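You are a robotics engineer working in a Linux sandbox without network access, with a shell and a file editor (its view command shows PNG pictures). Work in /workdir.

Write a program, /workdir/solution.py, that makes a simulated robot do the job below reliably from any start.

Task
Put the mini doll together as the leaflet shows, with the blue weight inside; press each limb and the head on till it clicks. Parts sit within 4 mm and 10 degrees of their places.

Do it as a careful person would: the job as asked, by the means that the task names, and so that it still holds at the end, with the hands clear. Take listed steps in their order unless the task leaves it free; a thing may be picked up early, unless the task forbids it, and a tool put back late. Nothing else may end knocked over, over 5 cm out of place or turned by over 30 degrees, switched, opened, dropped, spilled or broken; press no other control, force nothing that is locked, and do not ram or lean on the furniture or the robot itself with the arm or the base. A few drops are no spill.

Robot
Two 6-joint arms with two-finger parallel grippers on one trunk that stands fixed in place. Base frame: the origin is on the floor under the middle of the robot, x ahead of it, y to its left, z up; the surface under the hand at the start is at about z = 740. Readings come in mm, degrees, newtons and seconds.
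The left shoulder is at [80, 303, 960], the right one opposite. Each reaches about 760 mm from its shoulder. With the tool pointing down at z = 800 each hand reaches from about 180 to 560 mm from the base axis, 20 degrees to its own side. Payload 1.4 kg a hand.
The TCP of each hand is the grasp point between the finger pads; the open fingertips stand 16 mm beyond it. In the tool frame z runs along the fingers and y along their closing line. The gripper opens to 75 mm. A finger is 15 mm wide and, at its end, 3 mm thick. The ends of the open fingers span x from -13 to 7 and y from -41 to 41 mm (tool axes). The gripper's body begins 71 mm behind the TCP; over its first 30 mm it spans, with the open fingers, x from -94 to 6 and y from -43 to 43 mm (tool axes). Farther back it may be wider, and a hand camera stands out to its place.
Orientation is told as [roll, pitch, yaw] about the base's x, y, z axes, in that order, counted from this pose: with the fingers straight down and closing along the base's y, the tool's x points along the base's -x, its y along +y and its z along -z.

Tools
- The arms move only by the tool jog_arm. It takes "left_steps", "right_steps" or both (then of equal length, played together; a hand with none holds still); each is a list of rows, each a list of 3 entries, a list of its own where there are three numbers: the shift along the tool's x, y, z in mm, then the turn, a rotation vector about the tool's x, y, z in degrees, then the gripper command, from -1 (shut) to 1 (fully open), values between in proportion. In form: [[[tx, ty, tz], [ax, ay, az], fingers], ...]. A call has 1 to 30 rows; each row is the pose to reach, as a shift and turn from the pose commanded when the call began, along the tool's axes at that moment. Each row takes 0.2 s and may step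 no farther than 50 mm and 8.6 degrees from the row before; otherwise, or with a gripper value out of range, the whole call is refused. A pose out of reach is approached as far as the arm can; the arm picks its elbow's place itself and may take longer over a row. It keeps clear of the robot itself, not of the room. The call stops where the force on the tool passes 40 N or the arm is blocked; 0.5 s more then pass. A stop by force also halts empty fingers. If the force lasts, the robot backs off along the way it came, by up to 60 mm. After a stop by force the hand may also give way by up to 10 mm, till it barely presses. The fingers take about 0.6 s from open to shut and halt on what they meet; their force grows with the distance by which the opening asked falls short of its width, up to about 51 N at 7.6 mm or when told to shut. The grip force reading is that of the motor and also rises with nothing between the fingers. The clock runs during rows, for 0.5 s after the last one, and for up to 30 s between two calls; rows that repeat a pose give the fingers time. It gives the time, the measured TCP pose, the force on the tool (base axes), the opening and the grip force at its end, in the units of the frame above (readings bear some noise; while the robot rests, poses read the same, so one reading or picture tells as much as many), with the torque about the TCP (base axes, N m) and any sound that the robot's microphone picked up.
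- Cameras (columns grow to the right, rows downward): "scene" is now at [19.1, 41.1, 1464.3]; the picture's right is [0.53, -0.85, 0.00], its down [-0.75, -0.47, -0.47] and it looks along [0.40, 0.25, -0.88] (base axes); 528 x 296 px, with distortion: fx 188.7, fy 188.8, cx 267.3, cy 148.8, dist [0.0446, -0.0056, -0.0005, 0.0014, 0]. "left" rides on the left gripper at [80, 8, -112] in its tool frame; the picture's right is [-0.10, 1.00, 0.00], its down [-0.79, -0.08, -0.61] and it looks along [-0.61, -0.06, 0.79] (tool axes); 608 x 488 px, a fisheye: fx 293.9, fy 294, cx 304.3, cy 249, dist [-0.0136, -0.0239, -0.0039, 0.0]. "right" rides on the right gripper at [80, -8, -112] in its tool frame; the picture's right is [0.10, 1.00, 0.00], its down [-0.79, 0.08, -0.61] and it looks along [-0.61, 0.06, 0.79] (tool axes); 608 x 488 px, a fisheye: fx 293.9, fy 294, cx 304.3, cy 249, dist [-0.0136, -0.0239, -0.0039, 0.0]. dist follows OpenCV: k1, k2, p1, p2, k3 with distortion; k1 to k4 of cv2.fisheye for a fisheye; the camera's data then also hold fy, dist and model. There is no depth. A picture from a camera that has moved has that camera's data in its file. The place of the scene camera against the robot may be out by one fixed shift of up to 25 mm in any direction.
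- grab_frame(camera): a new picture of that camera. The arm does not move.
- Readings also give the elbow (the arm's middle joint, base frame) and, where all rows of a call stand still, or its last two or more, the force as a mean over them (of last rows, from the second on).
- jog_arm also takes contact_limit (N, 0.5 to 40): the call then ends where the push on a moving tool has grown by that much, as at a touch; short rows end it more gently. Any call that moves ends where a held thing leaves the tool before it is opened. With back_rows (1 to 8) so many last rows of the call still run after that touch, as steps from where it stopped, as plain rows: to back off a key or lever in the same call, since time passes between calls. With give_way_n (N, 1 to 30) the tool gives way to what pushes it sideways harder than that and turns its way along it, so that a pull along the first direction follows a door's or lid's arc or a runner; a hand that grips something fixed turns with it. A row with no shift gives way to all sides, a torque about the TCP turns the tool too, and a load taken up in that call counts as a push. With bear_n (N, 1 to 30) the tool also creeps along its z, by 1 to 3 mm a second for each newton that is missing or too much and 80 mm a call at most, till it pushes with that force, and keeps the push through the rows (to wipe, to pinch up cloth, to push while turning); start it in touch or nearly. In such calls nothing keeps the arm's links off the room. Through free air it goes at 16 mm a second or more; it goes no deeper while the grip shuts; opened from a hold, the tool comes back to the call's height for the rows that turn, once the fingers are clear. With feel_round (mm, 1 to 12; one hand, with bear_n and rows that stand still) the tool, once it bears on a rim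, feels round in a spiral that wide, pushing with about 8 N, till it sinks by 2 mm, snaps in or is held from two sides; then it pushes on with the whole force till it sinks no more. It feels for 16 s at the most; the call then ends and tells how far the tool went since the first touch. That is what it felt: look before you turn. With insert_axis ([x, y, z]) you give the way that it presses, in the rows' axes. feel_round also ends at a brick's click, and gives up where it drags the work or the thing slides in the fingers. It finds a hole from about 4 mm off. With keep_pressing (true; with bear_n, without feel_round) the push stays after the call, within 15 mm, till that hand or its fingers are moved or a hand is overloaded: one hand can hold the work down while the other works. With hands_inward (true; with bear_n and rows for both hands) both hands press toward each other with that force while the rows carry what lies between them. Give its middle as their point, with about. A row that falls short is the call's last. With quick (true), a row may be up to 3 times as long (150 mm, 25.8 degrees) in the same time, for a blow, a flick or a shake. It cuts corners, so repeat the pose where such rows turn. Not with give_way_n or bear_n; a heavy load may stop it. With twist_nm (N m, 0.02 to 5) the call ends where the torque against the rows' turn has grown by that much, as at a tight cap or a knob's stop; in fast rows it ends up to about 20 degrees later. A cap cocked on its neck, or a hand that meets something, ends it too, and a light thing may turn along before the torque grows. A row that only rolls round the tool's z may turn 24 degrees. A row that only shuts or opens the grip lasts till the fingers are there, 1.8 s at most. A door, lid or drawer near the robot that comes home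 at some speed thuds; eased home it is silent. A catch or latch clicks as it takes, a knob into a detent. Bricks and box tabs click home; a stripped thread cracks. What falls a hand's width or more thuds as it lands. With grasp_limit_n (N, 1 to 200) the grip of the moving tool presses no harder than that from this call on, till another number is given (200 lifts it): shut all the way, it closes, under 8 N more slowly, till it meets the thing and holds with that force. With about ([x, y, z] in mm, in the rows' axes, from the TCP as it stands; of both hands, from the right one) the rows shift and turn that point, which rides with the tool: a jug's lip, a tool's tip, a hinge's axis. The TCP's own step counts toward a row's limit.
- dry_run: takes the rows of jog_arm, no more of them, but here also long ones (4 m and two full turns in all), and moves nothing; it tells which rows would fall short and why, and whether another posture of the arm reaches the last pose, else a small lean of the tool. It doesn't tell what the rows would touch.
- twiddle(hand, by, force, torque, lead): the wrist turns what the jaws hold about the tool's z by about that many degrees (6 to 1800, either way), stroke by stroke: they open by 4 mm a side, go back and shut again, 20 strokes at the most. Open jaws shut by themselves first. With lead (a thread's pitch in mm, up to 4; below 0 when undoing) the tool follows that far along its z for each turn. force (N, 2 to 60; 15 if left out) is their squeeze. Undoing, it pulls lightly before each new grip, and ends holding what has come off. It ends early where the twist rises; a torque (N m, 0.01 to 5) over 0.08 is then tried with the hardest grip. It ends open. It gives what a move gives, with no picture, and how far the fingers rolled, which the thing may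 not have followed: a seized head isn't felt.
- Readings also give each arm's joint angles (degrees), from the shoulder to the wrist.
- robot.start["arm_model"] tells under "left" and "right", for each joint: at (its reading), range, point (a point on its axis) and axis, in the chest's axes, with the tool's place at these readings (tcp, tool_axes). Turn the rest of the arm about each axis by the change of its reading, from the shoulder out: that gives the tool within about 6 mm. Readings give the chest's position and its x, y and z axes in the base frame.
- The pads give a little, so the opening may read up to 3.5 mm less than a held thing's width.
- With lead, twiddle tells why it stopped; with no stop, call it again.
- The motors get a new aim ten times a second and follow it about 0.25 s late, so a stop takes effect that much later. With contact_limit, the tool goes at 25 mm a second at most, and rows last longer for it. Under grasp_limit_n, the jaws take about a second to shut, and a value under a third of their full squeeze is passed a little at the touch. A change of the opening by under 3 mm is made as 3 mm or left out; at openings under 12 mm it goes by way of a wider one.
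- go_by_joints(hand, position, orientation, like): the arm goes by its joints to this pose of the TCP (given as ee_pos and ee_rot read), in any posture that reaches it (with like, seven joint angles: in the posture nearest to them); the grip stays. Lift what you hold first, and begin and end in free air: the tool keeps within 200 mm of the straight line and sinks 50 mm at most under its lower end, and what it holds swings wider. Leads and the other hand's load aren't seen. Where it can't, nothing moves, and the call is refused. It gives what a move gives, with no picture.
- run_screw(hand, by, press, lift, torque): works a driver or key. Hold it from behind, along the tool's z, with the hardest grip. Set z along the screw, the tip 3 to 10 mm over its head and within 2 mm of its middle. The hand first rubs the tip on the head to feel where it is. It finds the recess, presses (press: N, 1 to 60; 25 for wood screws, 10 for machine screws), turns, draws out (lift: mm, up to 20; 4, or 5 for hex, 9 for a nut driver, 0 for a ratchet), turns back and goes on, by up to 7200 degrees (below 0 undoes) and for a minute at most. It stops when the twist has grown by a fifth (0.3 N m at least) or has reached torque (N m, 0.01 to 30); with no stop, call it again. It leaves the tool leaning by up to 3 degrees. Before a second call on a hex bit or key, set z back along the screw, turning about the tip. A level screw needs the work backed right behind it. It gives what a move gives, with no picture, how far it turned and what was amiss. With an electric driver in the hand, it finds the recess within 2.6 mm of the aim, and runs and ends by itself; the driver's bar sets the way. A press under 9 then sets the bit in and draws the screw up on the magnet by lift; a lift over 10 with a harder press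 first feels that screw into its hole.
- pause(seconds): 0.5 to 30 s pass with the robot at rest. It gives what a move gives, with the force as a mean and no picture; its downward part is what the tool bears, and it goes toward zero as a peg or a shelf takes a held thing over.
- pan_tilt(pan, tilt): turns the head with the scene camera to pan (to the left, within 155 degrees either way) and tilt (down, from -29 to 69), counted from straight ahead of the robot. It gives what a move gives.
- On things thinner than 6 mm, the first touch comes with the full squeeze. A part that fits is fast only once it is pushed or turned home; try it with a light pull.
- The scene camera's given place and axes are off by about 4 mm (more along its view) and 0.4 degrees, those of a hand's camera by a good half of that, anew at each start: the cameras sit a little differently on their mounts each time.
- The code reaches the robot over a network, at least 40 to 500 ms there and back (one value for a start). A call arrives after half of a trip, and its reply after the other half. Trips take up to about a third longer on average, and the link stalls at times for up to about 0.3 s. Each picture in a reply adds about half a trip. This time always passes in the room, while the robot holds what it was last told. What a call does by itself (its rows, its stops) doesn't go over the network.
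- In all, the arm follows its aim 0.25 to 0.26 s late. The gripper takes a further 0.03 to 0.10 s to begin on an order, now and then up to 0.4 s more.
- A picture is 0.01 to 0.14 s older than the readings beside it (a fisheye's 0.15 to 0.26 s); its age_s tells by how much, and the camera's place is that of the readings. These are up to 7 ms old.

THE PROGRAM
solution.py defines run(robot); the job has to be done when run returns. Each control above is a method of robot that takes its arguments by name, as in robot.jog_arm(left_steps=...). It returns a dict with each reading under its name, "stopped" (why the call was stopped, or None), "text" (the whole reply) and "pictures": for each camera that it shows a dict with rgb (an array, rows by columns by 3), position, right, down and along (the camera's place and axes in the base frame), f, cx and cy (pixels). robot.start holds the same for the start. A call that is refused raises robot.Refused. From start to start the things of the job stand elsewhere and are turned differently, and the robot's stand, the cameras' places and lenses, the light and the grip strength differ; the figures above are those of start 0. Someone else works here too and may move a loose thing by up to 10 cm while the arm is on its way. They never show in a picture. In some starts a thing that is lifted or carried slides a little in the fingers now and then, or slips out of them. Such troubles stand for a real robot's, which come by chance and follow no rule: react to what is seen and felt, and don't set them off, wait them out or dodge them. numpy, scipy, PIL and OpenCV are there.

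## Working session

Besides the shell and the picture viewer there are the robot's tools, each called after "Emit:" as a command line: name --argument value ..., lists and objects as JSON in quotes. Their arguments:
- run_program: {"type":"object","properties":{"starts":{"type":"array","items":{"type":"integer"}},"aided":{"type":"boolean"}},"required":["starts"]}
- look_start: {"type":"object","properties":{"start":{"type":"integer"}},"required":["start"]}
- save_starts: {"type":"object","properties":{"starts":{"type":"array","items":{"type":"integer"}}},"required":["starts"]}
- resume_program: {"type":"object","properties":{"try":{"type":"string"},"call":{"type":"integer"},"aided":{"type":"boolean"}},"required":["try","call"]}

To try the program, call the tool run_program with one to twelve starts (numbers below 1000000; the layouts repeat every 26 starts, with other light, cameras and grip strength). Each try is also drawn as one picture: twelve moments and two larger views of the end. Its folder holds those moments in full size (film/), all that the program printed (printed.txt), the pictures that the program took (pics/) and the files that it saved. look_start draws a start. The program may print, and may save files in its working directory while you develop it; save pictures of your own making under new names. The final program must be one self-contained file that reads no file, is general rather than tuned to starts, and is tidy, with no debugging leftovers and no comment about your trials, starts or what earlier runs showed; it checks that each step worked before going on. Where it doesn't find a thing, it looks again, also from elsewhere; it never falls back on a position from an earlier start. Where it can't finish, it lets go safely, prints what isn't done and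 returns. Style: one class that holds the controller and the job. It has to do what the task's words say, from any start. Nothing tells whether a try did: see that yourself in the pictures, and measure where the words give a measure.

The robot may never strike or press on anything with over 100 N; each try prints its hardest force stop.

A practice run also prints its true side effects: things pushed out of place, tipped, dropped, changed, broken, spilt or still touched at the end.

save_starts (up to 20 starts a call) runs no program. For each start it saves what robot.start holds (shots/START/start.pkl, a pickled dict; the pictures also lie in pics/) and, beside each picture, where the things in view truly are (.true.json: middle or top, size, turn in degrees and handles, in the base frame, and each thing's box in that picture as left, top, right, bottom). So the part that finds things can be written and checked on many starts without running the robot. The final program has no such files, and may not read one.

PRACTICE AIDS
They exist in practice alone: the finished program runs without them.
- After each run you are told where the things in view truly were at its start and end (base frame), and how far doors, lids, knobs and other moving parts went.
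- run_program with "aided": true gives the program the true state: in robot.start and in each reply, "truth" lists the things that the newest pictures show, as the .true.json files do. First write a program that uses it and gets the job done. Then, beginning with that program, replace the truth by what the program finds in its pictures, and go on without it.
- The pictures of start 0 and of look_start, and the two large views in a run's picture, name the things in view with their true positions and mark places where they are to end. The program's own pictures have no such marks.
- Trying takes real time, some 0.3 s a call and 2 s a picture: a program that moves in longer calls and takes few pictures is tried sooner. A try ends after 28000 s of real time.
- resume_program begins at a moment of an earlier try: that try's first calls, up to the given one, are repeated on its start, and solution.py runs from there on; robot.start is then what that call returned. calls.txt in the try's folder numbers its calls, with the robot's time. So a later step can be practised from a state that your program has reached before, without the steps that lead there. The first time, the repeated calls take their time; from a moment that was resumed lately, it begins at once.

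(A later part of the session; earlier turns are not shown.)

```bash
cd /workdir; cat src/c_vision.py
```

```text
# -------------------------------------------------------------------- vision

FOCAL = 294.0      # misfits are counted in pixels of a hand camera
GRID = 56          # a patch is compared with a part on so many cells squared
GRIPPER = np.s_[395:470, 270:340]     # where a hand camera sees its own gripper's body
CELLS = np.stack(np.divmod(np.arange(GRID * GRID), GRID), 1)


def soft(x):
    return 1 / (1 + np.exp(-np.clip(x, -30, 30)))


def table_colour(rgb):
    """Median colour of the green table top, or None where too little of it shows.

    Whatever the camera's cast, it is the least red of the large things, and greener than the gripper's grey body.
    """
    small, grey = cv2.blur(rgb, (5, 5))[::3, ::3].astype(float), rgb[GRIPPER].mean((0, 1))
    small = small[(small[..., 1] > 50) & (small[..., 2] * grey[1] < small[..., 1] * grey[2])]
    hues = small / small[:, 1:2]
    green = hues[:, 0] < 0.93 * grey[0] / grey[1]
    if green.sum() < 500:
        return None
    green &= hues[:, 0] < 1.09 * np.sort(hues[:, 0])[499]
    return np.median(hues[green], 0) * np.median(small[green, 1])


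def camera_pose(picture):
    z = unit(picture["along"])
    x = unit(np.cross(picture["down"], z))
    pose = shift(picture["position"])
    pose[:3, :3] = np.c_[x, np.cross(z, x), z]
    return pose


def make_view(picture, table):
    """Lens data and, for each colour of the parts, how much each pixel looks like it."""
    view = Record(focal=np.array([picture["f"], picture["fy"]]), centre=np.array([picture["cx"], picture["cy"]]),
                  lens=[*picture["dist"][3::-1], 1], rgb=picture["rgb"])
    image = (picture["rgb"] * (np.array([0.84, 1, 0.84]) * table[1] / table)).astype(np.float32)
    r, g, b = cv2.split(image)
    view.tone = cv2.merge([0.12 * (r + g + b), r - g, 0.5 * (g - b)])
    r, g, b = cv2.split(cv2.GaussianBlur(image, (0, 0), 0.7))
    red, blue = np.log((r + 4) / (g + 4)), np.log((b + 4) / (g + 4))
    burnt = cv2.GaussianBlur(picture["rgb"], (0, 0), 1) > 248     # such channels are truly brighter than they read
    blue[burnt[..., 1]] = -0.03
    red = np.where(burnt[..., 0], np.maximum(red, 0.02 + np.maximum(blue, 0)), red)
    light = (r + g + b) / np.float32(2.68 * table[1])
    skin = np.maximum(soft((red - 0.27) / 0.04) * soft((-blue - 0.14) / 0.05),
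                      soft((red - 0.4 * blue - 0.19) / 0.04) * soft((1 - light) / 0.1) * soft((-blue - 0.05) / 0.05))
    grey = soft((0.2 - red) / 0.04) * soft((red + 0.095) / 0.02) * soft((blue + 0.28) / 0.05)
    view.like = {
        SKIN: skin, HAIR: skin, RUDDY: skin * soft((red + 0.3 * blue - 0.19) / 0.03),
        WHITE: grey * soft((light - 0.45) / 0.08) * soft((0.12 - blue) / 0.04),
        BLUE: soft((blue - 0.5 * red - 0.07) / 0.025) * soft((blue + 0.03) / 0.025),
        TEAL: soft((0.6 * blue - red - 0.2) / 0.03) * soft((0.08 - blue) / 0.03),
        HOLE: np.clip(0.3 - 0.9 * np.log(light + 0.02), 0, 3) * soft((red - 0.1) / 0.05)}
    view.green = (soft((-red - 0.06) / 0.025) * soft((-blue - 0.04) / 0.03) * soft((red + 0.36) / 0.03)
                  * soft((light - 0.13) / 0.03))
    view.ground = np.maximum(view.green, soft((red - 0.05) / 0.015) * soft((blue - 0.01) / 0.02))
    shade = np.log(image[..., 0] + 10)
    view.rough = np.minimum(np.abs(shade - cv2.medianBlur(shade, 3)), 0.08)
    view.dark = grey * soft((0.62 - light) / 0.06)
    view.black = grey * soft((0.42 - light) / 0.05)
    return view


def project(view, p):
    """Pixels of points in the camera frame."""
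    r = norm(p[..., :2])[..., None] + 1e-9
    t = np.arctan2(r, p[..., 2:])
    return view.centre + view.focal * p[..., :2] / r * np.where(t < 1.45, t * np.polyval(view.lens, t * t), 9)


def rays_of(view, uv):
    """Unit rays in the camera frame through these pixels."""
    xy = (uv - view.centre) / view.focal
    t = r = norm(xy)[..., None] + 1e-9
    for _ in range(6):
        t = r / np.polyval(view.lens, t * t)
    return np.concatenate([xy / r * np.sin(t), np.cos(t)], -1)


def in_picture(view, uv, border=1):
    inside = ((uv > border) & (uv < np.array(view.green.shape[::-1]) - 1 - border)).all(-1)
    return inside & (norm(uv - view.centre) < 301 - border)


def sample(image, uv):
    if uv.ndim == 2:
        return sample(image, uv[:, None])[:, 0]
    uv = uv.astype(np.float32)
    return cv2.remap(image, uv[..., 0], uv[..., 1], cv2.INTER_LINEAR)


def cast_on_model(model, pose, rays):
    """Distance and colour of what the camera's rays first hit of a part."""
    eye, rays = inverse(pose)[:3, 3], rays @ pose[:3, :3]
    distance, colour = np.full(len(rays), np.inf), np.zeros(len(rays), np.uint8)
    middle = rays @ (model.middle - eye)
    near = np.flatnonzero(norm(model.middle - eye) ** 2 - middle ** 2 < model.radius ** 2)
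    if len(near):
        t = middle[near, None] + np.arange(-model.radius, model.radius, 1.2)
        index = ((eye - model.corner + t[..., None] * rays[near, None]) / VOXEL).astype(int)
        index = np.clip(index, 0, np.array(model.voxels.shape) - 1)
        hits = model.voxels[index[..., 0], index[..., 1], index[..., 2]] * (t > 0)
        first = np.arange(len(near)), (hits > 0).argmax(1)
        colour[near] = hits[first]
        distance[near] = np.where(hits[first] > 0, t[first], np.inf)
    return distance, colour


def cast_on_hulls(hulls, rays):
    """Distance at which the camera's rays first enter one of these convex bodies."""
    distance = np.full(len(rays), np.inf)
    for planes in hulls:
        slope = rays @ planes[:, :3].T + 1e-12
        t = -planes[:, 3] / slope
        enter, leave = np.where(slope < 0, t, -np.inf).max(1), np.where(slope > 0, t, np.inf).min(1)
        distance = np.where((enter < leave) & (enter > 0), np.minimum(distance, enter), distance)
    return distance


def doubled(point, outward, length, colour):
    """Which outline points have another edge just outside them, closer than the voxels can tell."""
    sight, depth = unit(point), norm(point)[:, None]
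    out, along = (depth * way @ sight.T for way in (outward, np.cross(outward, sight)))
    return ((out > 0.15) & (out < 1.6) & (np.abs(along) < 0.6 * length) & (outward @ outward.T > 0.8)
            & (colour[:, None] == colour)).any(1)


def outline(view, model, pose, around):
    """The points of a part's outline and markings that should show at this pose."""
    sight = model.point - inverse(pose)[:3, 3]
    facing1, facing2 = (sight * model.normal1).sum(1), (sight * model.normal2).sum(1)
    marking = (model.colour1 != model.colour2) & (facing1 < 0) & (facing2 < 0)
    k = np.flatnonzero(((facing1 * facing2 < 0) | marking) & (model.length > 0.15))
    facing1, facing2, marking, sight = facing1[k], facing2[k], marking[k], unit(sight[k])
    colour1, colour2, across = model.colour1[k], model.colour2[k], model.across[k]

    tangent = unit(np.cross(across, model.normal1[k] + model.normal2[k]))
    sideways = np.cross(tangent, sight)
    sideways *= np.sign((sideways * across).sum(1) * np.where((colour1 == WHITE) | (colour2 == HOLE), -1, 1))[:, None]
    outward = np.abs(facing2)[:, None] * model.normal1[k] + np.abs(facing1)[:, None] * model.normal2[k]
    outward = unit(np.where(marking[:, None], sideways, outward))
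    hole = (colour1 == HOLE) | (colour2 == HOLE)
    colour = np.where(marking, np.where(hole, HOLE, SKIN), np.where(facing1 < 0, colour1, colour2))
    length = model.length[k] * np.abs((tangent * np.cross(outward, sight)).sum(1))

    point, outward = apply(pose, model.point[k]), outward @ pose[:3, :3].T
    depth, rays = norm(point), unit(point + 1.3 * outward)
    distance, behind = np.full(len(k), np.inf), np.zeros(len(k), int)
    for other, place in [(model, pose)] + around.parts + [(m, pose @ p) for m, p in around.riders]:
        d, c = cast_on_model(other, place, rays)
        behind, distance = np.where(d < distance, c, behind), np.minimum(distance, d)
    alike = (behind == colour) | (np.isin(behind, (SKIN, HAIR, HOLE)) & np.isin(colour, (SKIN, HAIR)))
    swap = (colour == WHITE) & (behind == SKIN)
    colour, behind = np.where(swap, SKIN, colour), np.where(swap, WHITE, behind)
    outward[swap] *= -1
    frontal = -np.maximum(facing1, facing2) / depth > 0.25
    shows = np.where(marking, (distance > depth - 5) & ((behind == WHITE) | hole) & frontal,
                     (distance > depth - 1.5) & ~alike)
    shows &= (cast_on_hulls(around.hulls, rays) > depth) & in_picture(view, project(view, point), 6)
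    shows[shows] = ~doubled(point[shows], outward[shows], length[shows], colour[shows])
    shows &= colour != DULL
    by_hand = cast_on_hulls([planes - [0, 0, 0, 5] for planes in around.hulls], rays[shows]) < depth[shows] + 8
    return Record(local=model.point[k][shows], point=point[shows], outward=outward[shows], colour=colour[shows],
                  behind=behind[shows], length=np.minimum(length * FOCAL / depth, 4)[shows], by_hand=by_hand)


def find_edges(view, line, reach):
    """Seeks the edge within so many pixels of each outline point; notes its plane and how sure it is."""
    sight = unit(line.point)
    steps = np.arange(-reach - 5, reach + 5.01, 0.5)
    uv = project(view, sight[:, None] + steps[:, None] * line.outward[:, None] / FOCAL)
    like = np.zeros(uv.shape[:2], np.float32)
    for colour in np.unique(line.colour):
        like[line.colour == colour] = sample(view.like[colour], uv[line.colour == colour])
    tone, inside = sample(view.tone, uv), in_picture(view, uv)
    rows, j = np.arange(len(sight)), np.arange(8, len(steps) - 8)

    def mean(values, first, last):
        return sum(values[:, j + t] for t in range(first, last + 1)) / (last - first + 1)

    change = mean(tone, -4, -2) - mean(tone, 2, 4)
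    within = mean(like, -6, -3)
    score = np.maximum(np.clip(within - mean(like, 3, 6), 0, 1) * norm(change) / (norm(change) + 10),
                       np.clip(within, 0, 1) * 0.5 * soft((norm(change) - 9) / 2)) * inside[:, j - 8] * inside[:, j + 8]
    best = (score * np.exp(-0.5 * (steps[j] / (reach + 1)) ** 2)).argmax(1)
    slope = np.einsum("ijk,ik->ij", tone[:, :-2] - tone[:, 2:], unit(change[rows, best]))
    window = j[best, None] + np.arange(-3, 4)
    window = window[rows, slope[rows[:, None], window - 1].argmax(1), None] + np.arange(-3, 4)
    slope = slope[rows[:, None], window - 1]
    slope = np.clip(slope - 0.4 * slope.max(1, keepdims=True), 0, None) + 1e-9
    line.offset = (slope * steps[window]).sum(1) / slope.sum(1)
    line.plane = line.outward - line.offset[:, None] / FOCAL * sight
    finger = np.where((line.behind == WHITE)[:, None], sample(view.black, uv), sample(view.dark, uv))
    line.clear = 1 - line.by_hand * mean(finger, 3, 8)[rows, best]
    line.sure = np.clip((score[rows, best] * line.clear - 0.15) / 0.3, 0, 1)


def fit_part(view, model, expected, spread, around, start=None, reaches=(8, 5, 3, 2, 2)):
    """Pose in the camera frame at which a part's outline lies on the picture's edges.

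    Twists are taken about the part's middle. Besides the pose, the result holds what
    the picture alone says there (information, gradient) and the share that matches.
    """
    pose = expected if start is None else start
    prior = np.linalg.inv(spread)
    anchor = apply(expected, model.middle)
    for reach in reaches:
        line = outline(view, model, pose, around)
        if len(line.point) < 8:
            return Record(pose=pose, match=0.0, shown=0.0, matched=0.0, oddness=0.0)
        find_edges(view, line, reach)
        scale = max(0.4, reach / 4)
        for power in (1, 1.5, 1.5, None):
            point, middle = apply(pose, line.local), apply(pose, model.middle)
            slope = FOCAL / norm(point)[:, None] * line.plane
            misfit = (slope * point).sum(1)
            slope = np.c_[slope, np.cross(point - middle, slope) * RAD]
            weight = line.sure * line.length / (1 + (misfit / scale) ** 2) ** (power or 1.5)
            weight /= 6 * scale ** 2 * (1 + (150 / norm(point)) ** 2)
            information, gradient = slope.T @ (slope * weight[:, None]), slope.T @ (weight * misfit)
            away = twist_about(anchor, pose @ inverse(expected))
            if power:
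                pose = about(middle, -np.linalg.solve(information + prior, gradient + prior @ away)) @ pose
    shown = (line.length * np.maximum(line.clear, 0.3)).sum()
    matched = (line.sure * line.length * np.exp(-misfit ** 2 / (2 + (120 / norm(point)) ** 2))).sum()
    return Record(pose=pose, information=information, gradient=gradient, shown=shown, matched=matched,
                  match=matched / (shown + 1e-9), oddness=away @ prior @ away)


def patches(view, colour, taken, span):
    """The free patches of a colour that the table mostly surrounds, each sampled on a grid about its centre.

    A patch takes in the nappy beside it and what lies just beyond, up to span times its own size.
    At the table's edge, skin is told from the brown floor by being more ruddy.
    """
    labels = ndimage.label((view.like[colour] > 0.5) & ~taken)[0]
    whites = ndimage.label(ndimage.binary_opening((view.like[WHITE] > 0.5) & ~taken, np.ones((3, 3))))[0]
    for k in np.flatnonzero(np.bincount(labels.ravel())[1:] > (50 if colour in (BLUE, TEAL) else 200)) + 1:
        own = labels == k
        away, size = cv2.distanceTransform((~own).astype(np.uint8), cv2.DIST_L2, 3), np.sqrt(own.sum())
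        if view.ground[(away > 2) & (away < 6)].mean() < (0.25 if colour == RUDDY else 0.4):
            continue
        taken = taken | own
        white = np.isin(whites, np.setdiff1d(whites[away < 0.3 * size], whites[away > 0.8 * size]))
        own |= np.isin(labels, np.setdiff1d(labels[ndimage.binary_dilation(white, iterations=2)],
                                            labels[away > span * size]))
        own = ndimage.binary_fill_holes(own | white) & ~white
        if own.sum() < 40:
            continue
        patch = Record(cell=size / 16, centre=np.argwhere(own).mean(0)[::-1])
        uv = patch.centre + patch.cell * (CELLS + 0.5 - GRID / 2)
        own, white, patch.rough = (sample(cv2.GaussianBlur(x.astype(np.float32), (0, 0), 0.5 * patch.cell), uv)
                                   for x in (own, white, view.rough))
        cover = np.minimum(3, 1 / (own + white + 1e-6))
        patch.own, patch.white, patch.inner = own * cover, white * cover, own > 0.98
        yield patch
    if colour == SKIN:
        yield from patches(view, RUDDY, taken, span)


def likeness(view, model, poses, patch):
    """How well the part at these poses looks like the patch, and how far in pixels it is off centre."""
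    points = apply(poses, model.cloud)
    index = np.clip((project(view, points) - patch.centre) / patch.cell + GRID / 2, 0, GRID - 1).astype(int)
    facing = (points * (model.cloud_normal @ np.swapaxes(poses[:, :3, :3], 1, 2))).sum(2) < 0
    index = (index[..., 0] * GRID + index[..., 1]) * facing
    order, rows = np.argsort(-norm(points), 1), np.arange(len(poses))[:, None]
    drawn = np.zeros((len(poses), GRID * GRID), np.uint8)
    drawn[rows, index[rows, order]] = model.cloud_colour[order]
    drawn[:, 0] = 0
    white = drawn == WHITE
    own = (drawn > 0) & ~white
    both = (drawn > 0) @ (patch.own + patch.white) + own @ patch.own + white @ patch.white
    score = both / ((drawn > 0).sum(1) + patch.own.sum() + patch.white.sum())
    if patch.inner.sum() > 20:
        rough, hair = patch.rough[patch.inner], drawn[:, patch.inner] == HAIR
        score += 0.04 * unit(hair - hair.mean(1, keepdims=True)) @ unit(rough - rough.mean())
    return score, patch.cell * (patch.own @ CELLS / patch.own.sum() - own @ CELLS / (own.sum(1)[:, None] + 1e-9))


def guess_poses(view, camera, model, ways, patch):
    """Poses in the camera frame at which a part that lies on the table in these ways covers the patch."""
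    middles, uv = apply(ways, model.middle), np.tile(patch.centre, (len(ways), 1))
    for _ in range(2):
        rays = rays_of(view, uv) @ camera[:3, :3].T
        reach = (TABLE + middles[:, 2:] - camera[2, 3]) / np.minimum(rays[:, 2:], -0.1)
        poses = inverse(camera) @ shift(camera[:3, 3] + reach * rays - middles) @ ways
        score, miss = map(np.concatenate, zip(*(likeness(view, model, some, patch)
                                                for some in np.array_split(poses, len(poses) // 40 + 1))))
        uv = uv + miss
    return poses, score


def identify(view, camera, model, ways, patch, around, tries):
    """The best fit of a part to the patch, if it lies in one of these ways."""
    poses, scores = guess_poses(view, camera, model, ways, patch)
    unusual = 0.02 * (ways[:, 2, :3] @ model.up < 0.9)
    best = Record(merit=0.0)
    for _ in range(tries):
        k = (scores - unusual).argmax()
        if scores[k] < 0.72:
            break
        middle, up, axis = apply(poses[k], model.middle), camera[2, :3], poses[k, :3, model.long]
        spread = np.diag([3.0] * 3 + [4.0] * 3) ** 2
        spread[:3, :3] += 0.06 ** 2 * np.outer(middle, middle)
        spread[3:, 3:] += 10 ** 2 * (np.outer(up, up) + np.outer(axis, axis) * (unusual[k] > 0))
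        fit = fit_part(view, model, poses[k], spread, around, reaches=(6, 4, 3, 2))
        if tries > 1 and fit.match > 0.3:
            fit = fit_part(view, model, poses[k], spread, around, fit.pose, (5, 3, 2))
        fit.likeness = likeness(view, model, fit.pose[None], patch)[0][0]
        fit.merit = fit.likeness + 0.4 * (fit.match - 1) - 0.004 * fit.oddness - unusual[k]
        best = fit if fit.merit > best.merit else best
        scores[(poses[:, :3, :3] * poses[k, :3, :3]).sum((1, 2)) > 2.7] = 0
    return best
```

```bash
cd /workdir; cat src/d_plan.py src/l_room.py
```

```text
# ------------------------------------------------------ room, grasps and jobs

MAP_CORNER, MAP_CELL = np.array([-100.0, -900.0]), 10.0
MAP = np.dstack([np.moveaxis(np.indices((120, 180)), 0, 2) * MAP_CELL + MAP_CORNER, np.full((120, 180), TABLE)])
TALL = TABLE + 275      # whatever stands on the table and is no part is taken to reach so high


def map_room(shots, balls):
    """From pictures with their cameras' poses: distances to the edge of the bare table and to tall things."""
    votes = np.zeros((2,) + MAP.shape[:2])
    for camera, view in shots:
        points, things = apply(inverse(camera), MAP), moved_balls(inverse(camera), balls)
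        uv = project(view, points)
        hidden = (norm(things[:, :3]) ** 2 - (unit(points) @ things[:, :3].T) ** 2 < (things[:, 3] + 10) ** 2).any(-1)
        hidden |= (box_gap(camera[:3, 3] + (MAP - camera[:3, 3]) * (1 - 110 / (camera[2, 3] - TABLE)), STAND) < 20)
        weight = in_picture(view, uv, 4) * ~hidden * (1 - sample(view.dark, uv)) * (400 / norm(points)) ** 3
        votes += weight * (np.array([sample(view.ground, uv), sample(view.green, uv)]) - 0.5)
    under = (norm(MAP[..., None, :2] - balls[:, :2]) < balls[:, 3] + 25).any(-1)
    flat, bare = (ndimage.binary_closing((v > 0.02) | under, iterations=2) for v in votes)
    flat = ndimage.binary_opening(flat, iterations=2)
    top = np.zeros(flat.shape, np.uint8)
    if flat.any():
        cv2.fillConvexPoly(top, cv2.convexHull(np.argwhere(flat)[:, ::-1].astype(np.int32)), 1)
    tall = ndimage.binary_opening((top > 0) & ~flat & (votes[0] < 0), iterations=4)
    tall = ndimage.binary_dilation(tall, iterations=8, mask=~flat)
    tall[-1, -1] = True
    return Record(edge=ndimage.distance_transform_edt(bare) * MAP_CELL - 5, flat=flat,
                  tall=ndimage.distance_transform_edt(~tall) * MAP_CELL - 5)


def on_map(field, points):
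    index = np.moveaxis((points[..., :2] - MAP_CORNER) / MAP_CELL, -1, 0)
    return ndimage.map_coordinates(field, index.reshape(2, -1), order=1, mode="nearest").reshape(index.shape[1:])


def box_gap(points, box):
    return norm(np.maximum(np.maximum(box[0] - points, points - box[1]), 0))


def distance_to_arms(points):
    """Level distance to the nearer of the arms' first axes."""
    return np.hypot(points[..., 0] - 60, np.abs(points[..., 1]) - 300)


def stand_gap(balls):
    """Least gap of each set of balls, those of the arm apart, to the plate and the mounts that carry the arms."""
    centres, radii = balls[..., :3], balls[..., 3]
    plate = box_gap(np.maximum(centres, STAND[0] * UP - 1000 * (1 - UP)), STAND)
    mounts = distance_to_arms(centres) - 64
    gaps = np.minimum(plate, np.where(centres[..., 2] < 1000, mounts, np.inf)) - radii
    return np.where(radii < 40, gaps, np.inf).min(-1)


def ball_gaps(balls, others, from_above=False):
    """Least gap between each set of balls and each of the others; from above, also on the way down."""
    if balls.ndim > 2 and len(balls) > 1 and balls.size * len(others) > 2e6:
        return np.concatenate([ball_gaps(half, others, from_above) for half in np.array_split(balls, 2)])
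    balls, others = balls.astype(np.float32), others.astype(np.float32)
    x, y, z = (balls[..., k, None] - others[:, k] for k in range(3))
    z = np.maximum(z, 0) if from_above else z
    return (np.sqrt(x * x + y * y + z * z) - balls[..., 3:]).min(-2) - others[:, 3]


def arm_gaps(balls, others, from_above=False):
    """Least gap between the balls of two hands with their arms, which the robot keeps farther apart."""
    balls, others = (b + (0, 0, 0, 20) * (b[..., 3:] > 40) for b in (balls, others))
    return ball_gaps(balls, others, from_above).min(-1)


TILTS = np.r_[-32:41:8, 44:65:4, 72]
# For each kind: the opening, the point of the tool that takes it, how near the fingertips may come to
# the table, and lines through it that can be pinched (point, direction, whether it can be pressed on so).
HOLDS = {
    "torso": (OPEN, (-2, 0, 0), 3, [((0, 0, z), (0, 0, 1), True) for z in (44, 52, 60)]),
    "head": (OPEN, (0, 0, 6), 3, [((1, 0, 38), (0, 0, 1), True)]),
    "weight": (48, (1, 0, 9), 3, [((0, 0, 73), (0, 0, 1), True), ((0, 0, 42), (0, 0, 1), False)]),
    "soother": (32, (0.5, 0, 10), 7.5, [((0, 0, 11), (0, 0, 1), True)]),
    "leg": (50, (1, 0, 9), 3, [((44, 0, -2.4), (1, 0, 0), True), ((51, 0, -3.2), (1, 0, 0), True),
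                               ((18, 0, 0), (1, 0, 0), False), ((63, 0, -4.5), (1, 0, 0), False)]),
    **{name + " arm": (42, (1, 0, 9), 3, [((x, 0, 0), (1, 0, 0), True) for x in (12, 15)] + [
        ((x, -y * s, 0.8), (0.2, -0.98 * s, 0), False) for x, y in ((33, 20), (36, 36))]) for name, s in SIDE.items()}}
SETTLES = {"torso": 15, "head": 15, "weight": 6, "soother": 45, "leg": 18, "left arm": 84, "right arm": 84}
HAPHAZARD = 7


def grasps_of(kind, model, lying):
    """Tool poses, in its own frame, that take a part which lies so on the table; their costs; which are firm.

    For the sake of reach there are also makeshift grasps, askew or with the very tips.
    """
    opening, pinch, floor, lines = HOLDS[kind]
    if kind in ROUND and not lies_as_usual(kind, lying):
        floor, lines = 2, [((0, 0, 41 if kind == "weight" else 13.5), (0, 0, 1), kind == "soother")]
    tools, cost, firm = [], [], []
    for point, direction, is_firm in lines:
        direction = lying[:3, :3] @ direction
        if abs(direction[2]) < 0.7 and kind != "head":
            headings, skews = azimuth(direction) + np.array([0, 180]), (0, -15, 15)
        elif kind in ROUND + ("head",):
            headings, skews = azimuth(lying[:3, 0]) + np.arange(0, 360, 15), (0,)
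        else:
            headings, skews = azimuth(lying[:3, 1 if kind == "torso" else 2]) + np.array([0, 180]), (0, -12, 12, 90)
        for skew in skews:
            for tips in (0, 3.5):
                makeshift = (abs(skew) > 12) + (tips > 0)
                tilts = np.repeat(TILTS[TILTS > (30 if tips else -90)], len(headings))
                fan = tool_pose(apply(lying, point) + 0.5 * tips * UP, tilts, np.resize(headings + skew, len(tilts)))
                tools.append(fan @ shift(-np.array(pinch) - tips * UP))
                cost.append(0.3 * ((tilts - 24) / 40) ** 2 + 0.4 * makeshift + 0.15 * (not is_firm))
                firm.append(np.full(len(tilts), is_firm and not makeshift))
    tools, balls = np.concatenate(tools), hand_balls(opening)
    heights = apply(tools, balls[:, :3])[..., 2] - balls[:, 3] - TABLE
    lift = np.maximum(floor - heights[:, :FINGERS].min(1), 0)
    tools = inverse(lying) @ raised(tools, lift)
    free = (heights[:, FINGERS:].min(1) + lift > 4.5) & (ball_gaps(moved_balls(tools, balls), model.balls).min(1) > 1.5)
    if kind == "torso":
        free &= ball_gaps(moved_balls(tools, hand_balls(52)), model.balls[-4:]).min(1) > 0
    return Record(tools=tools[free], cost=np.concatenate(cost)[free], firm=np.concatenate(firm)[free])


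def landings_of(kind, hull, grasps, rest):
    """For each grasp: the best tool pose for laying the part in this way, in the part's frame, and its cost.

    Where the hand can't hold it so, the part is tipped and settles by itself; from a cost of HAPHAZARD on it may not.
    """
    balls = hand_balls(HOLDS[kind][0])
    ways = np.concatenate([np.broadcast_to(rest, (1,) + grasps.shape),
                           tool_pose((0, 0, 0), np.arange(-56, 73, 4), 0)[:, None] @ inverse(grasps)])
    turned = ways @ inverse(rest)
    yaw = np.arctan2(turned[..., 1, 0] - turned[..., 0, 1], turned[..., 0, 0] + turned[..., 1, 1]) / RAD
    ways = turn(2, -yaw) @ ways
    ways[..., :2, 3] = (apply(rest, hull.mean(0)) - ways[..., :3, :3] @ hull.mean(0))[..., :2]
    ways[..., 2, 3] = [-(up @ hull[::3].T).min(-1) for up in ways[..., 2, :3]]
    ways[0] = rest
    tipped = np.arccos(np.clip(turned[..., 2, 2], -1, 1)) / RAD
    settles = SETTLES[kind] if lies_as_usual(kind, rest) else 5
    cost = np.where(tipped < settles, 0.3 * (tipped > 0.1) + tipped / 25, HAPHAZARD + tipped / 90)
    tools = ways @ grasps
    heights = tools[..., 2, :3] @ balls[:, :3].T + tools[..., 2, 3:] - balls[:, 3]
    cost[(heights[..., :FINGERS].min(-1) < 1) | (heights[..., FINGERS:].min(-1) < 4)] = np.inf
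    cost[(tools[..., 2, 2] > -0.25) | (tilt_of(tools) < -57)] = np.inf
    cost += 2 * np.clip(np.abs(tools[..., 2, 1]) - 0.2, 0, 1) + np.clip(-36 - tilt_of(tools), 0, 20) / 20
    return inverse(rest) @ tools[cost.argmin(0), np.arange(len(grasps))], cost.min(0)


def tilt_of(tools):
    """How far the fingers lean from straight down; above 0 where the camera is underneath."""
    return np.arctan2(-tools[..., 2, 0], -tools[..., 2, 2]) / RAD


NECK = 95.3
RUN_UP = 24
MOUTH = shift(35.6, 0, 17.6) @ turn(1, 90)
ON_NECK = shift(0, 0, 87.4)


def lane_of(job, tools):
    """Tool poses at the seat and at the start of the way in, as far as that isn't just above."""
    return shift(np.outer(np.unique([0, max(job.entry + RUN_UP - 70 * job.out[2], 0)]), job.out))[:, None] @ tools


def list_jobs(models):
    """The leaflet's steps. Seats are in the torso's frame, and out is the way by which a part leaves its seat.

    A part enters so far before its seat, with so much play; sweep covers it on its way in. Samples are typical poses
    of the hand that brings it, and tilts the least and the best for that hand. Holds are the poses of the hand that
    steadies the doll meanwhile.
    """
    def fan(points, tilts, headings):
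        return tool_pose(np.array(points)[:, None, None], np.array(tilts)[:, None], headings).reshape(-1, 4, 4)

    def from_above(kind, rank, seats, entry, z):
        return Record(kind=kind, rank=rank, seats=seats, out=UP, entry=entry, play=0.8, tilts=(-20, 16),
                      samples=fan([(0, 0, z)], (8, 32), np.arange(0, 360, 60)), holds=None)

    def limb(kind, rank, seat, side, point, tilts):
        holds = fan([(0, 0, z) for z in (44, 52, 60)], (56, 62), side * np.array([79, 85, 90, 96])) @ shift(2, 0, -5)
        return Record(kind=kind, rank=rank, seats=seat[None], out=seat[:3, 0], entry=7.1, play=0.8, tilts=tilts,
                      samples=seat @ fan([point], (44, 48), 180), holds=holds, sample_holds=holds[[17, 18, 22]])

    behind_head = np.vstack([fan([(-38, 0, 120), (-35, 0, 137)], (32, 44, 56), s * np.array([90, 105, 120, 135]))
                             @ shift(-2, 39.5 * s, -7) for s in (1, -1)])
    jobs = [from_above("weight", 0, raised(SPINS, 24), NECK - 24, 125),
            *[limb("leg", 1, HIP[s], s, (53, 0, 5.5), (42, 56)) for s in (1, -1)],
            *[limb(name + " arm", 2, SHOULDER[s], s, (20, 0, 7), (42, 50)) for name, s in SIDE.items()],
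            from_above("head", 3, ON_NECK[None], 7.9, 135),
            Record(kind="soother", rank=4, seats=ON_NECK @ MOUTH @ SPINS, out=np.array([1.0, 0, 0]), entry=4, play=1.6,
                   tilts=(-90, 60), samples=fan([(52, 0, 114)], [66], np.array([160, 180, 200])),
                   holds=behind_head, sample_holds=behind_head[[9, 10, 33, 34]])]
    for job in jobs:
        way_in = shift(np.outer([0, job.entry + RUN_UP], job.out)) @ job.seats[0]
        job.sweep = moved_balls(way_in, models[job.kind].balls).reshape(-1, 4)
    return jobs

    # ------------------------------------------------------- keeping clear

    def refresh_map(self):
        """Draws the room anew from the survey's pictures, with what is known of the arms by now."""
        shots = [(self.tool_at(hand, q) @ hand.mount, view) for hand, q, view, _ in self.shots]
        balls = [moved_balls(pose, part.model.balls) for part, pose in self.shots[-1][3]]
        self.room = map_room(shots, np.vstack(balls + [np.zeros((0, 4))]))

    def ceiling(self):
        """The height up to which a missing part may stand, anywhere on the table."""
        return max([TABLE + np.ptp(self.whole_model(part).hull, axis=0).max() for part in self.missing()], default=0)

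    def width(self, kind):
        """How far the fingers open for a part: the less, the longer the chain of parts in each other's way."""
        return HOLDS[kind][0] - 2 * max(self.depth - 1, 0) * (HOLDS[kind][0] < OPEN)

    def body(self, hand, tools, opening):
        """Balls of the hand and its arm at these tool poses."""
        return np.concatenate([moved_balls(tools, hand_balls(opening)),
                               arm_balls(hand.name, backward(hand.name, tools))], -2)

    def gaps(self, balls, absent=()):
        """For sets of balls, a hand's first: what is left beyond safe margins to the room, and the gap to each part."""
        centres, radii = balls[..., :3], balls[..., 3]
        index = np.arange(balls.shape[-2])
        table = centres[..., 2] - radii - TABLE - np.select([index < FINGERS, index < HAND], [1, 4], -np.inf)
        tall = np.maximum(on_map(self.room.tall, centres), centres[..., 2] - TALL) - radii - 10
        room = np.minimum(np.minimum(table, tall).min(-1), stand_gap(balls) - 6)
        parts = np.full(room.shape + (len(self.parts),), np.inf)
        for part in self.known():
            if part not in absent:
                parts[..., part.index] = ball_gaps(balls, moved_balls(self.where(part), part.model.balls), True).min(-1)
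        return room, parts

    def assess(self, hand, tools, opening, close=(), absent=(), margin=3):
        """Cost of having the hand at these poses, infinite where it can't be there, and which parts are in its way.

        The hand is meant to come near the close parts; the absent ones will be gone by then. Poses like those
        at which it has had a setback cost more.
        """
        shape, tools = tools.shape[:-2], tools.reshape(-1, 4, 4)
        cost, blocked = np.full(len(tools), np.inf), np.zeros((len(tools), len(self.parts)), bool)
        spare = joint_margin(self.joints_for(hand, tools))
        leeway = np.clip(self.setbacks - 2, 0, 3)
        usable = np.flatnonzero(spare > margin - leeway)
        low = np.zeros(len(tools), bool)
        low[usable] = joint_margin(self.joints_for(hand, raised(tools[usable], HOVER))) < 2
        spare[low] = np.minimum(spare[low], joint_margin(self.joints_for(hand, raised(tools[low], LOW_HOVER))))
        usable = usable[spare[usable] > 0]
        near = np.isin(np.arange(len(self.parts)), [part.index for part in close])
        for k in np.array_split(usable, len(usable) // 500 + 1):
            balls = self.body(hand, tools[k], opening)
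            room, parts = self.gaps(balls, absent)
            blocked[k] = (parts < min(7, 8 - self.depth)) & ~near
            tight = np.clip(1 - parts / np.where(near, 6, 22), 0, 1) * ~blocked[k]
            cost[k] = 0.5 * np.clip(1 - spare[k] / 22, 0, 1) ** 2 + 0.4 * (tight ** 2).sum(1)
            cost[k] += 5 * np.clip((20 - stand_gap(balls)) / 14, 0, 1) + 1.5 * low[k]
            cost[k[(room < 0) | (parts[:, near] < 1 - leeway).any(1)]] = np.inf
        for failure in hand.failures:
            cost += 0.6 * ((norm(tools[:, :2, 3] - failure[:2, 3]) < 45) & (tools[:, :3, 2] @ failure[:3, 2] > 0.9))
        return cost.reshape(shape), blocked.reshape(shape + (len(self.parts),))

    def spare(self, hand, tools, opening, absent):
        """What the hand has to spare at these poses, in room and in its joints; below 0 it can't go there."""
        room, parts = self.gaps(self.body(hand, tools, opening), absent)
        return min(room.min() + 3, parts.min() + 1, joint_margin(self.joints_for(hand, tools)).min())

    def clearance(self, hand, path):
        """Least gap at each step of a path of readings, for the arm and what it holds."""
        tools, load, other = self.tool_at(hand, path), self.held(hand), self.other(hand)
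        balls, floor = self.body(hand, tools, hand.opening if load else hand.asked), np.full(len(path), np.inf)
        if load:
            model = self.whole_model(load)
            balls = np.concatenate([balls, moved_balls(tools @ load.pose, model.balls)], 1)
            floor = apply(tools @ load.pose, model.hull)[..., 2].min(1) - TABLE
        room, parts = self.gaps(balls, self.family(load) if load else ())
        arms = arm_gaps(balls, self.body(other, self.where(other), other.opening)) - 10
        return np.min([room, floor, arms, parts.min(1)], 0)

    def route(self, hand, goal):
        """A path of readings to the goal: up, across by joints, perhaps with the arm drawn in, and down.

        A part is carried slowly.
        """
        start, best, pace = self.where(hand), (-np.inf, None), 1 if self.held(hand) else 3
        ends = self.clearance(hand, self.joints_for(hand, np.array([start, goal])))
        shoulder = np.array([60, 300 * SIDE[hand.name], 1030])
        swings = azimuth(apply(np.array([start, goal]), -WRIST_TO_TCP) - shoulder)
        drawn_in = tool_pose(shoulder + apply(turn(2, swings), (250, 0, 0)), 8, swings)
        levels = max(start[2, 3], goal[2, 3]) + np.array([-300, -60, 0, 15, 30, 60, 100, 150, 210])
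        for via in ([], self.joints_for(hand, drawn_in), self.joints_for(hand, self.home(hand)[None])):
            for level in np.unique(np.maximum(levels, self.ceiling() + 40)):
                rises = []
                for pose in (start, goal):
                    rise = self.joints_for(hand, raised(pose, np.arange(0, max(level - pose[2, 3], 0) + 15, 15)))
                    rises.append(rise[:max(1, np.cumprod(joint_margin(rise) > 1).sum())])
                corners = [rises[0][-1], *via, rises[1][-1]]
                across = np.vstack([np.linspace(a, b, int(np.abs(b - a).max() / 2) + 2)
                                    for a, b in zip(corners, corners[1:])])
                path = np.vstack([rises[0], across, rises[1][::-1]])
                gone, left = (norm(self.tool_at(hand, path)[:, :3, 3] - pose[:3, 3]) for pose in (start, goal))
                needed = np.minimum(22, np.minimum(ends[0] - 4 + 0.2 * gone, ends[1] - 4 + 0.2 * left))
                gaps = self.clearance(hand, path)
                spare = (gaps - needed).min() - 100 * (gaps.min() < min(ends.min(), 4) - 4)
                path = np.vstack([rises[0][2::2], across[::pace], across[-1:], rises[1][::2][::-1]])
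                if spare > 0:
                    return path
                best = max(best, (spare, path), key=lambda choice: choice[0])
        if best[0] < -100:
            raise Setback("no free way for the %s hand" % hand.name)
        return best[1]

    def travel(self, hand, goal):
        hand.parked = False
        self.check(hand, self.follow(hand, self.route(hand, goal)))
        if hand.adrift:
            self.anchor(hand, self.joints_for(hand, goal))

    def check(self, hand, done):
        """After a move: has the hand kept what it held, and did it get there?"""
        load = self.held(hand)
        if load and hand.opening < 3:
            self.forget(load)
            raise Setback("the %s slipped out" % load.kind)
        if not done:
            raise Setback("the %s hand was stopped" % hand.name)

    def home(self, hand):
        side = SIDE[hand.name]
        return tool_pose((300, 390 * side, 1030), 8, 20 * side)

    def park(self, hand):
        if not hand.parked:
            self.travel(hand, self.home(hand))
            hand.parked = True

    def viewpoint(self, hand, points, distance, slope, avoid=None, opposite=None):
        """Cost and pose of the best free view of some points, from so far off and so many degrees from above.

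        It keeps away from the balls to avoid, and looks across the line of sight that is given as opposite.
        """
        leans, headings, point = np.arange(-24, 65, 8), np.arange(0, 360, 10), points[0]
        offs = np.array([(80 - d * np.sin(a * RAD), y * d, d * np.cos(a * RAD) - 112)
                         for d in distance * np.array([1, 1.3, 1.8]) for a in (2, 16) for y in (-0.4, 0, 0.4)])
        tools = (tool_pose(point, leans[:, None], headings).reshape(-1, 1, 4, 4) @ shift(-offs)).reshape(-1, 4, 4)
        uv = project(hand.view, apply(inverse(tools @ hand.mount), points))
        tools = tools[(in_picture(hand.view, uv, 35) & (uv[..., 1] < 225)).all(1)]
        spare = joint_margin(self.joints_for(hand, tools))
        tools = tools[spare > 5]
        sight = point - (tools @ hand.mount)[:, :3, 3]
        cost = ((np.arccos(-unit(sight)[:, 2]) / RAD - slope) / 30) ** 2 + 1.5 * (norm(sight) / distance - 1)
        cost += 0.3 * np.abs(apply(inverse(tools), point)[:, 1]) / distance + np.clip(1 - spare[spare > 5] / 20, 0, 1)
        if opposite is not None:
            cost += 2 * (unit(sight[:, :2]) @ unit(opposite[:2])) ** 2
        for k in np.array_split(np.argsort(cost), len(cost) // 200 + 1):
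            balls = self.body(hand, tools[k], OPEN)
            room, parts = self.gaps(balls)
            free = (room > 8) & (parts.min(1) > 22) & (stand_gap(balls) > 22)
            if avoid is None:
                free &= (balls[..., 2] - balls[..., 3]).min(1) > self.ceiling()
            else:
                rays = point - sight[k, None] * np.linspace(0.15, 0.9, 14)[:, None]
                free &= arm_gaps(balls, avoid, True) > 40 + 8 * min(self.setbacks, 5)
                rays = np.dstack([rays, np.zeros(rays.shape[:2])])
                free &= (ball_gaps(rays, avoid).min(1) > 12) & (ball_gaps(rays, self.bulk(self.torso)).min(1) > 4)
            if free.any():
                return cost[k][free][0], tools[k][free][0]
        return np.inf, None

    # ---------------------------------------------------------------- finding

    def missing(self):
        return [part for part in self.parts if part.parent is None and part.pose is None]

    def unsure(self):
        return [part for part in self.parts if part.parent is None and part.last_seen is not None]

    def survey(self):
        """Looks over the table from high up with both hands, and maps it."""
        for hand in self.hands:
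            self.anchor(hand, hand.q)
            self.check(hand, self.slide(hand, raised(self.where(hand), max(1000 - self.where(hand)[2, 3], 1)), step=30))
        for hand in sorted(self.hands, key=lambda h: SIDE[h.name] * self.where(h)[1, 3]):
            self.park(hand)
        for hand in self.hands:
            side = SIDE[hand.name]
            for x, y, tilt, heading in SURVEY:
                self.travel(hand, tool_pose((x, y * side, 1030), tilt, heading * side))
                self.look(hand)
                kept = {name: vars(hand.view)[name] for name in ("focal", "centre", "lens", "ground", "green", "dark")}
                self.shots.append((hand, hand.q, Record(**kept), []))
            self.park(hand)
        self.shots[-1][3].extend((part, self.where(part)) for part in self.known())
        self.refresh_map()

    def visit(self, points, distance, slope, *wanted, any_way=False, opposite=None):
        """Looks at some points with the free hand that has the better view; gives the picture, if there is one."""
        views = [self.viewpoint(hand, points, distance, slope, opposite=opposite) + (hand,)
                 for hand in self.hands if not self.held(hand)]
        _, tool, hand = min(views, key=lambda view: view[0] + 0.3 * view[2].parked)
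        if tool is None:
            return None
        self.park(self.other(hand))
        self.travel(hand, tool)
        self.look(hand, *wanted, any_way=any_way)
        return hand.view

    def overlook(self, spot, distance, slope, any_way, opposite=None):
        """Takes in a spot of the table with its surroundings; gives the places of things that were not recognised."""
        around = spot + distance * 0.22 * np.array([(0, 0, 0), (1, 0, 0), (0, 1, 0), (-1, 0, 0), (0, -1, 0)])
        view = self.visit(around, distance, slope, any_way=any_way, opposite=opposite)
        return [stray for stray in (view.strays if view else []) if on_map(self.room.flat * 1.0, stray[None]) > 0.5]

    def confirm(self, part):
        """Looks closely, from two sides, at how a part lies that had been lost."""
        sight = self.random.normal(size=3)
        for slope in (20, 40):
            if part.pose is not None:
                middle = apply(self.where(part), self.whole_model(part).hull.mean(0))
                self.overlook(middle, 130 + 1.5 * part.model.radius, slope, True, sight)
                sight = np.cross(sight, UP)
        if part.pose is not None:
            part.last_seen = None

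    def search(self, *wanted):
        """Looks down on spot after spot, and closely at what it can't tell, till these parts are found."""
        spots = MAP[4::16, 4::16][self.room.flat[4::16, 4::16]]
        spots = spots[distance_to_arms(spots) < REACH]
        hints = [np.r_[apply(part.last_seen, part.model.middle)[:2], TABLE] for part in wanted
                 if part.last_seen is not None]
        centre = np.mean(hints or [self.where(p)[:3, 3] for p in self.known()] or [(450, 0, TABLE)], 0)
        views = [(spot, 290, 15, False) for spot in hints + sorted(spots, key=lambda s: norm(s - centre))[:18]]
        examined = []
        while views and any(part.pose is None for part in wanted):
            for stray in self.overlook(*views.pop(0), self.random.normal(size=3)):
                if len(examined) < 6 and all(norm(stray - spot) > 50 for spot in examined):
                    examined.append(stray)
                    views[:0] = [(stray, 200, slope, True) for slope in (10, 30, 20)]
        return all(part.pose is not None for part in wanted)
```

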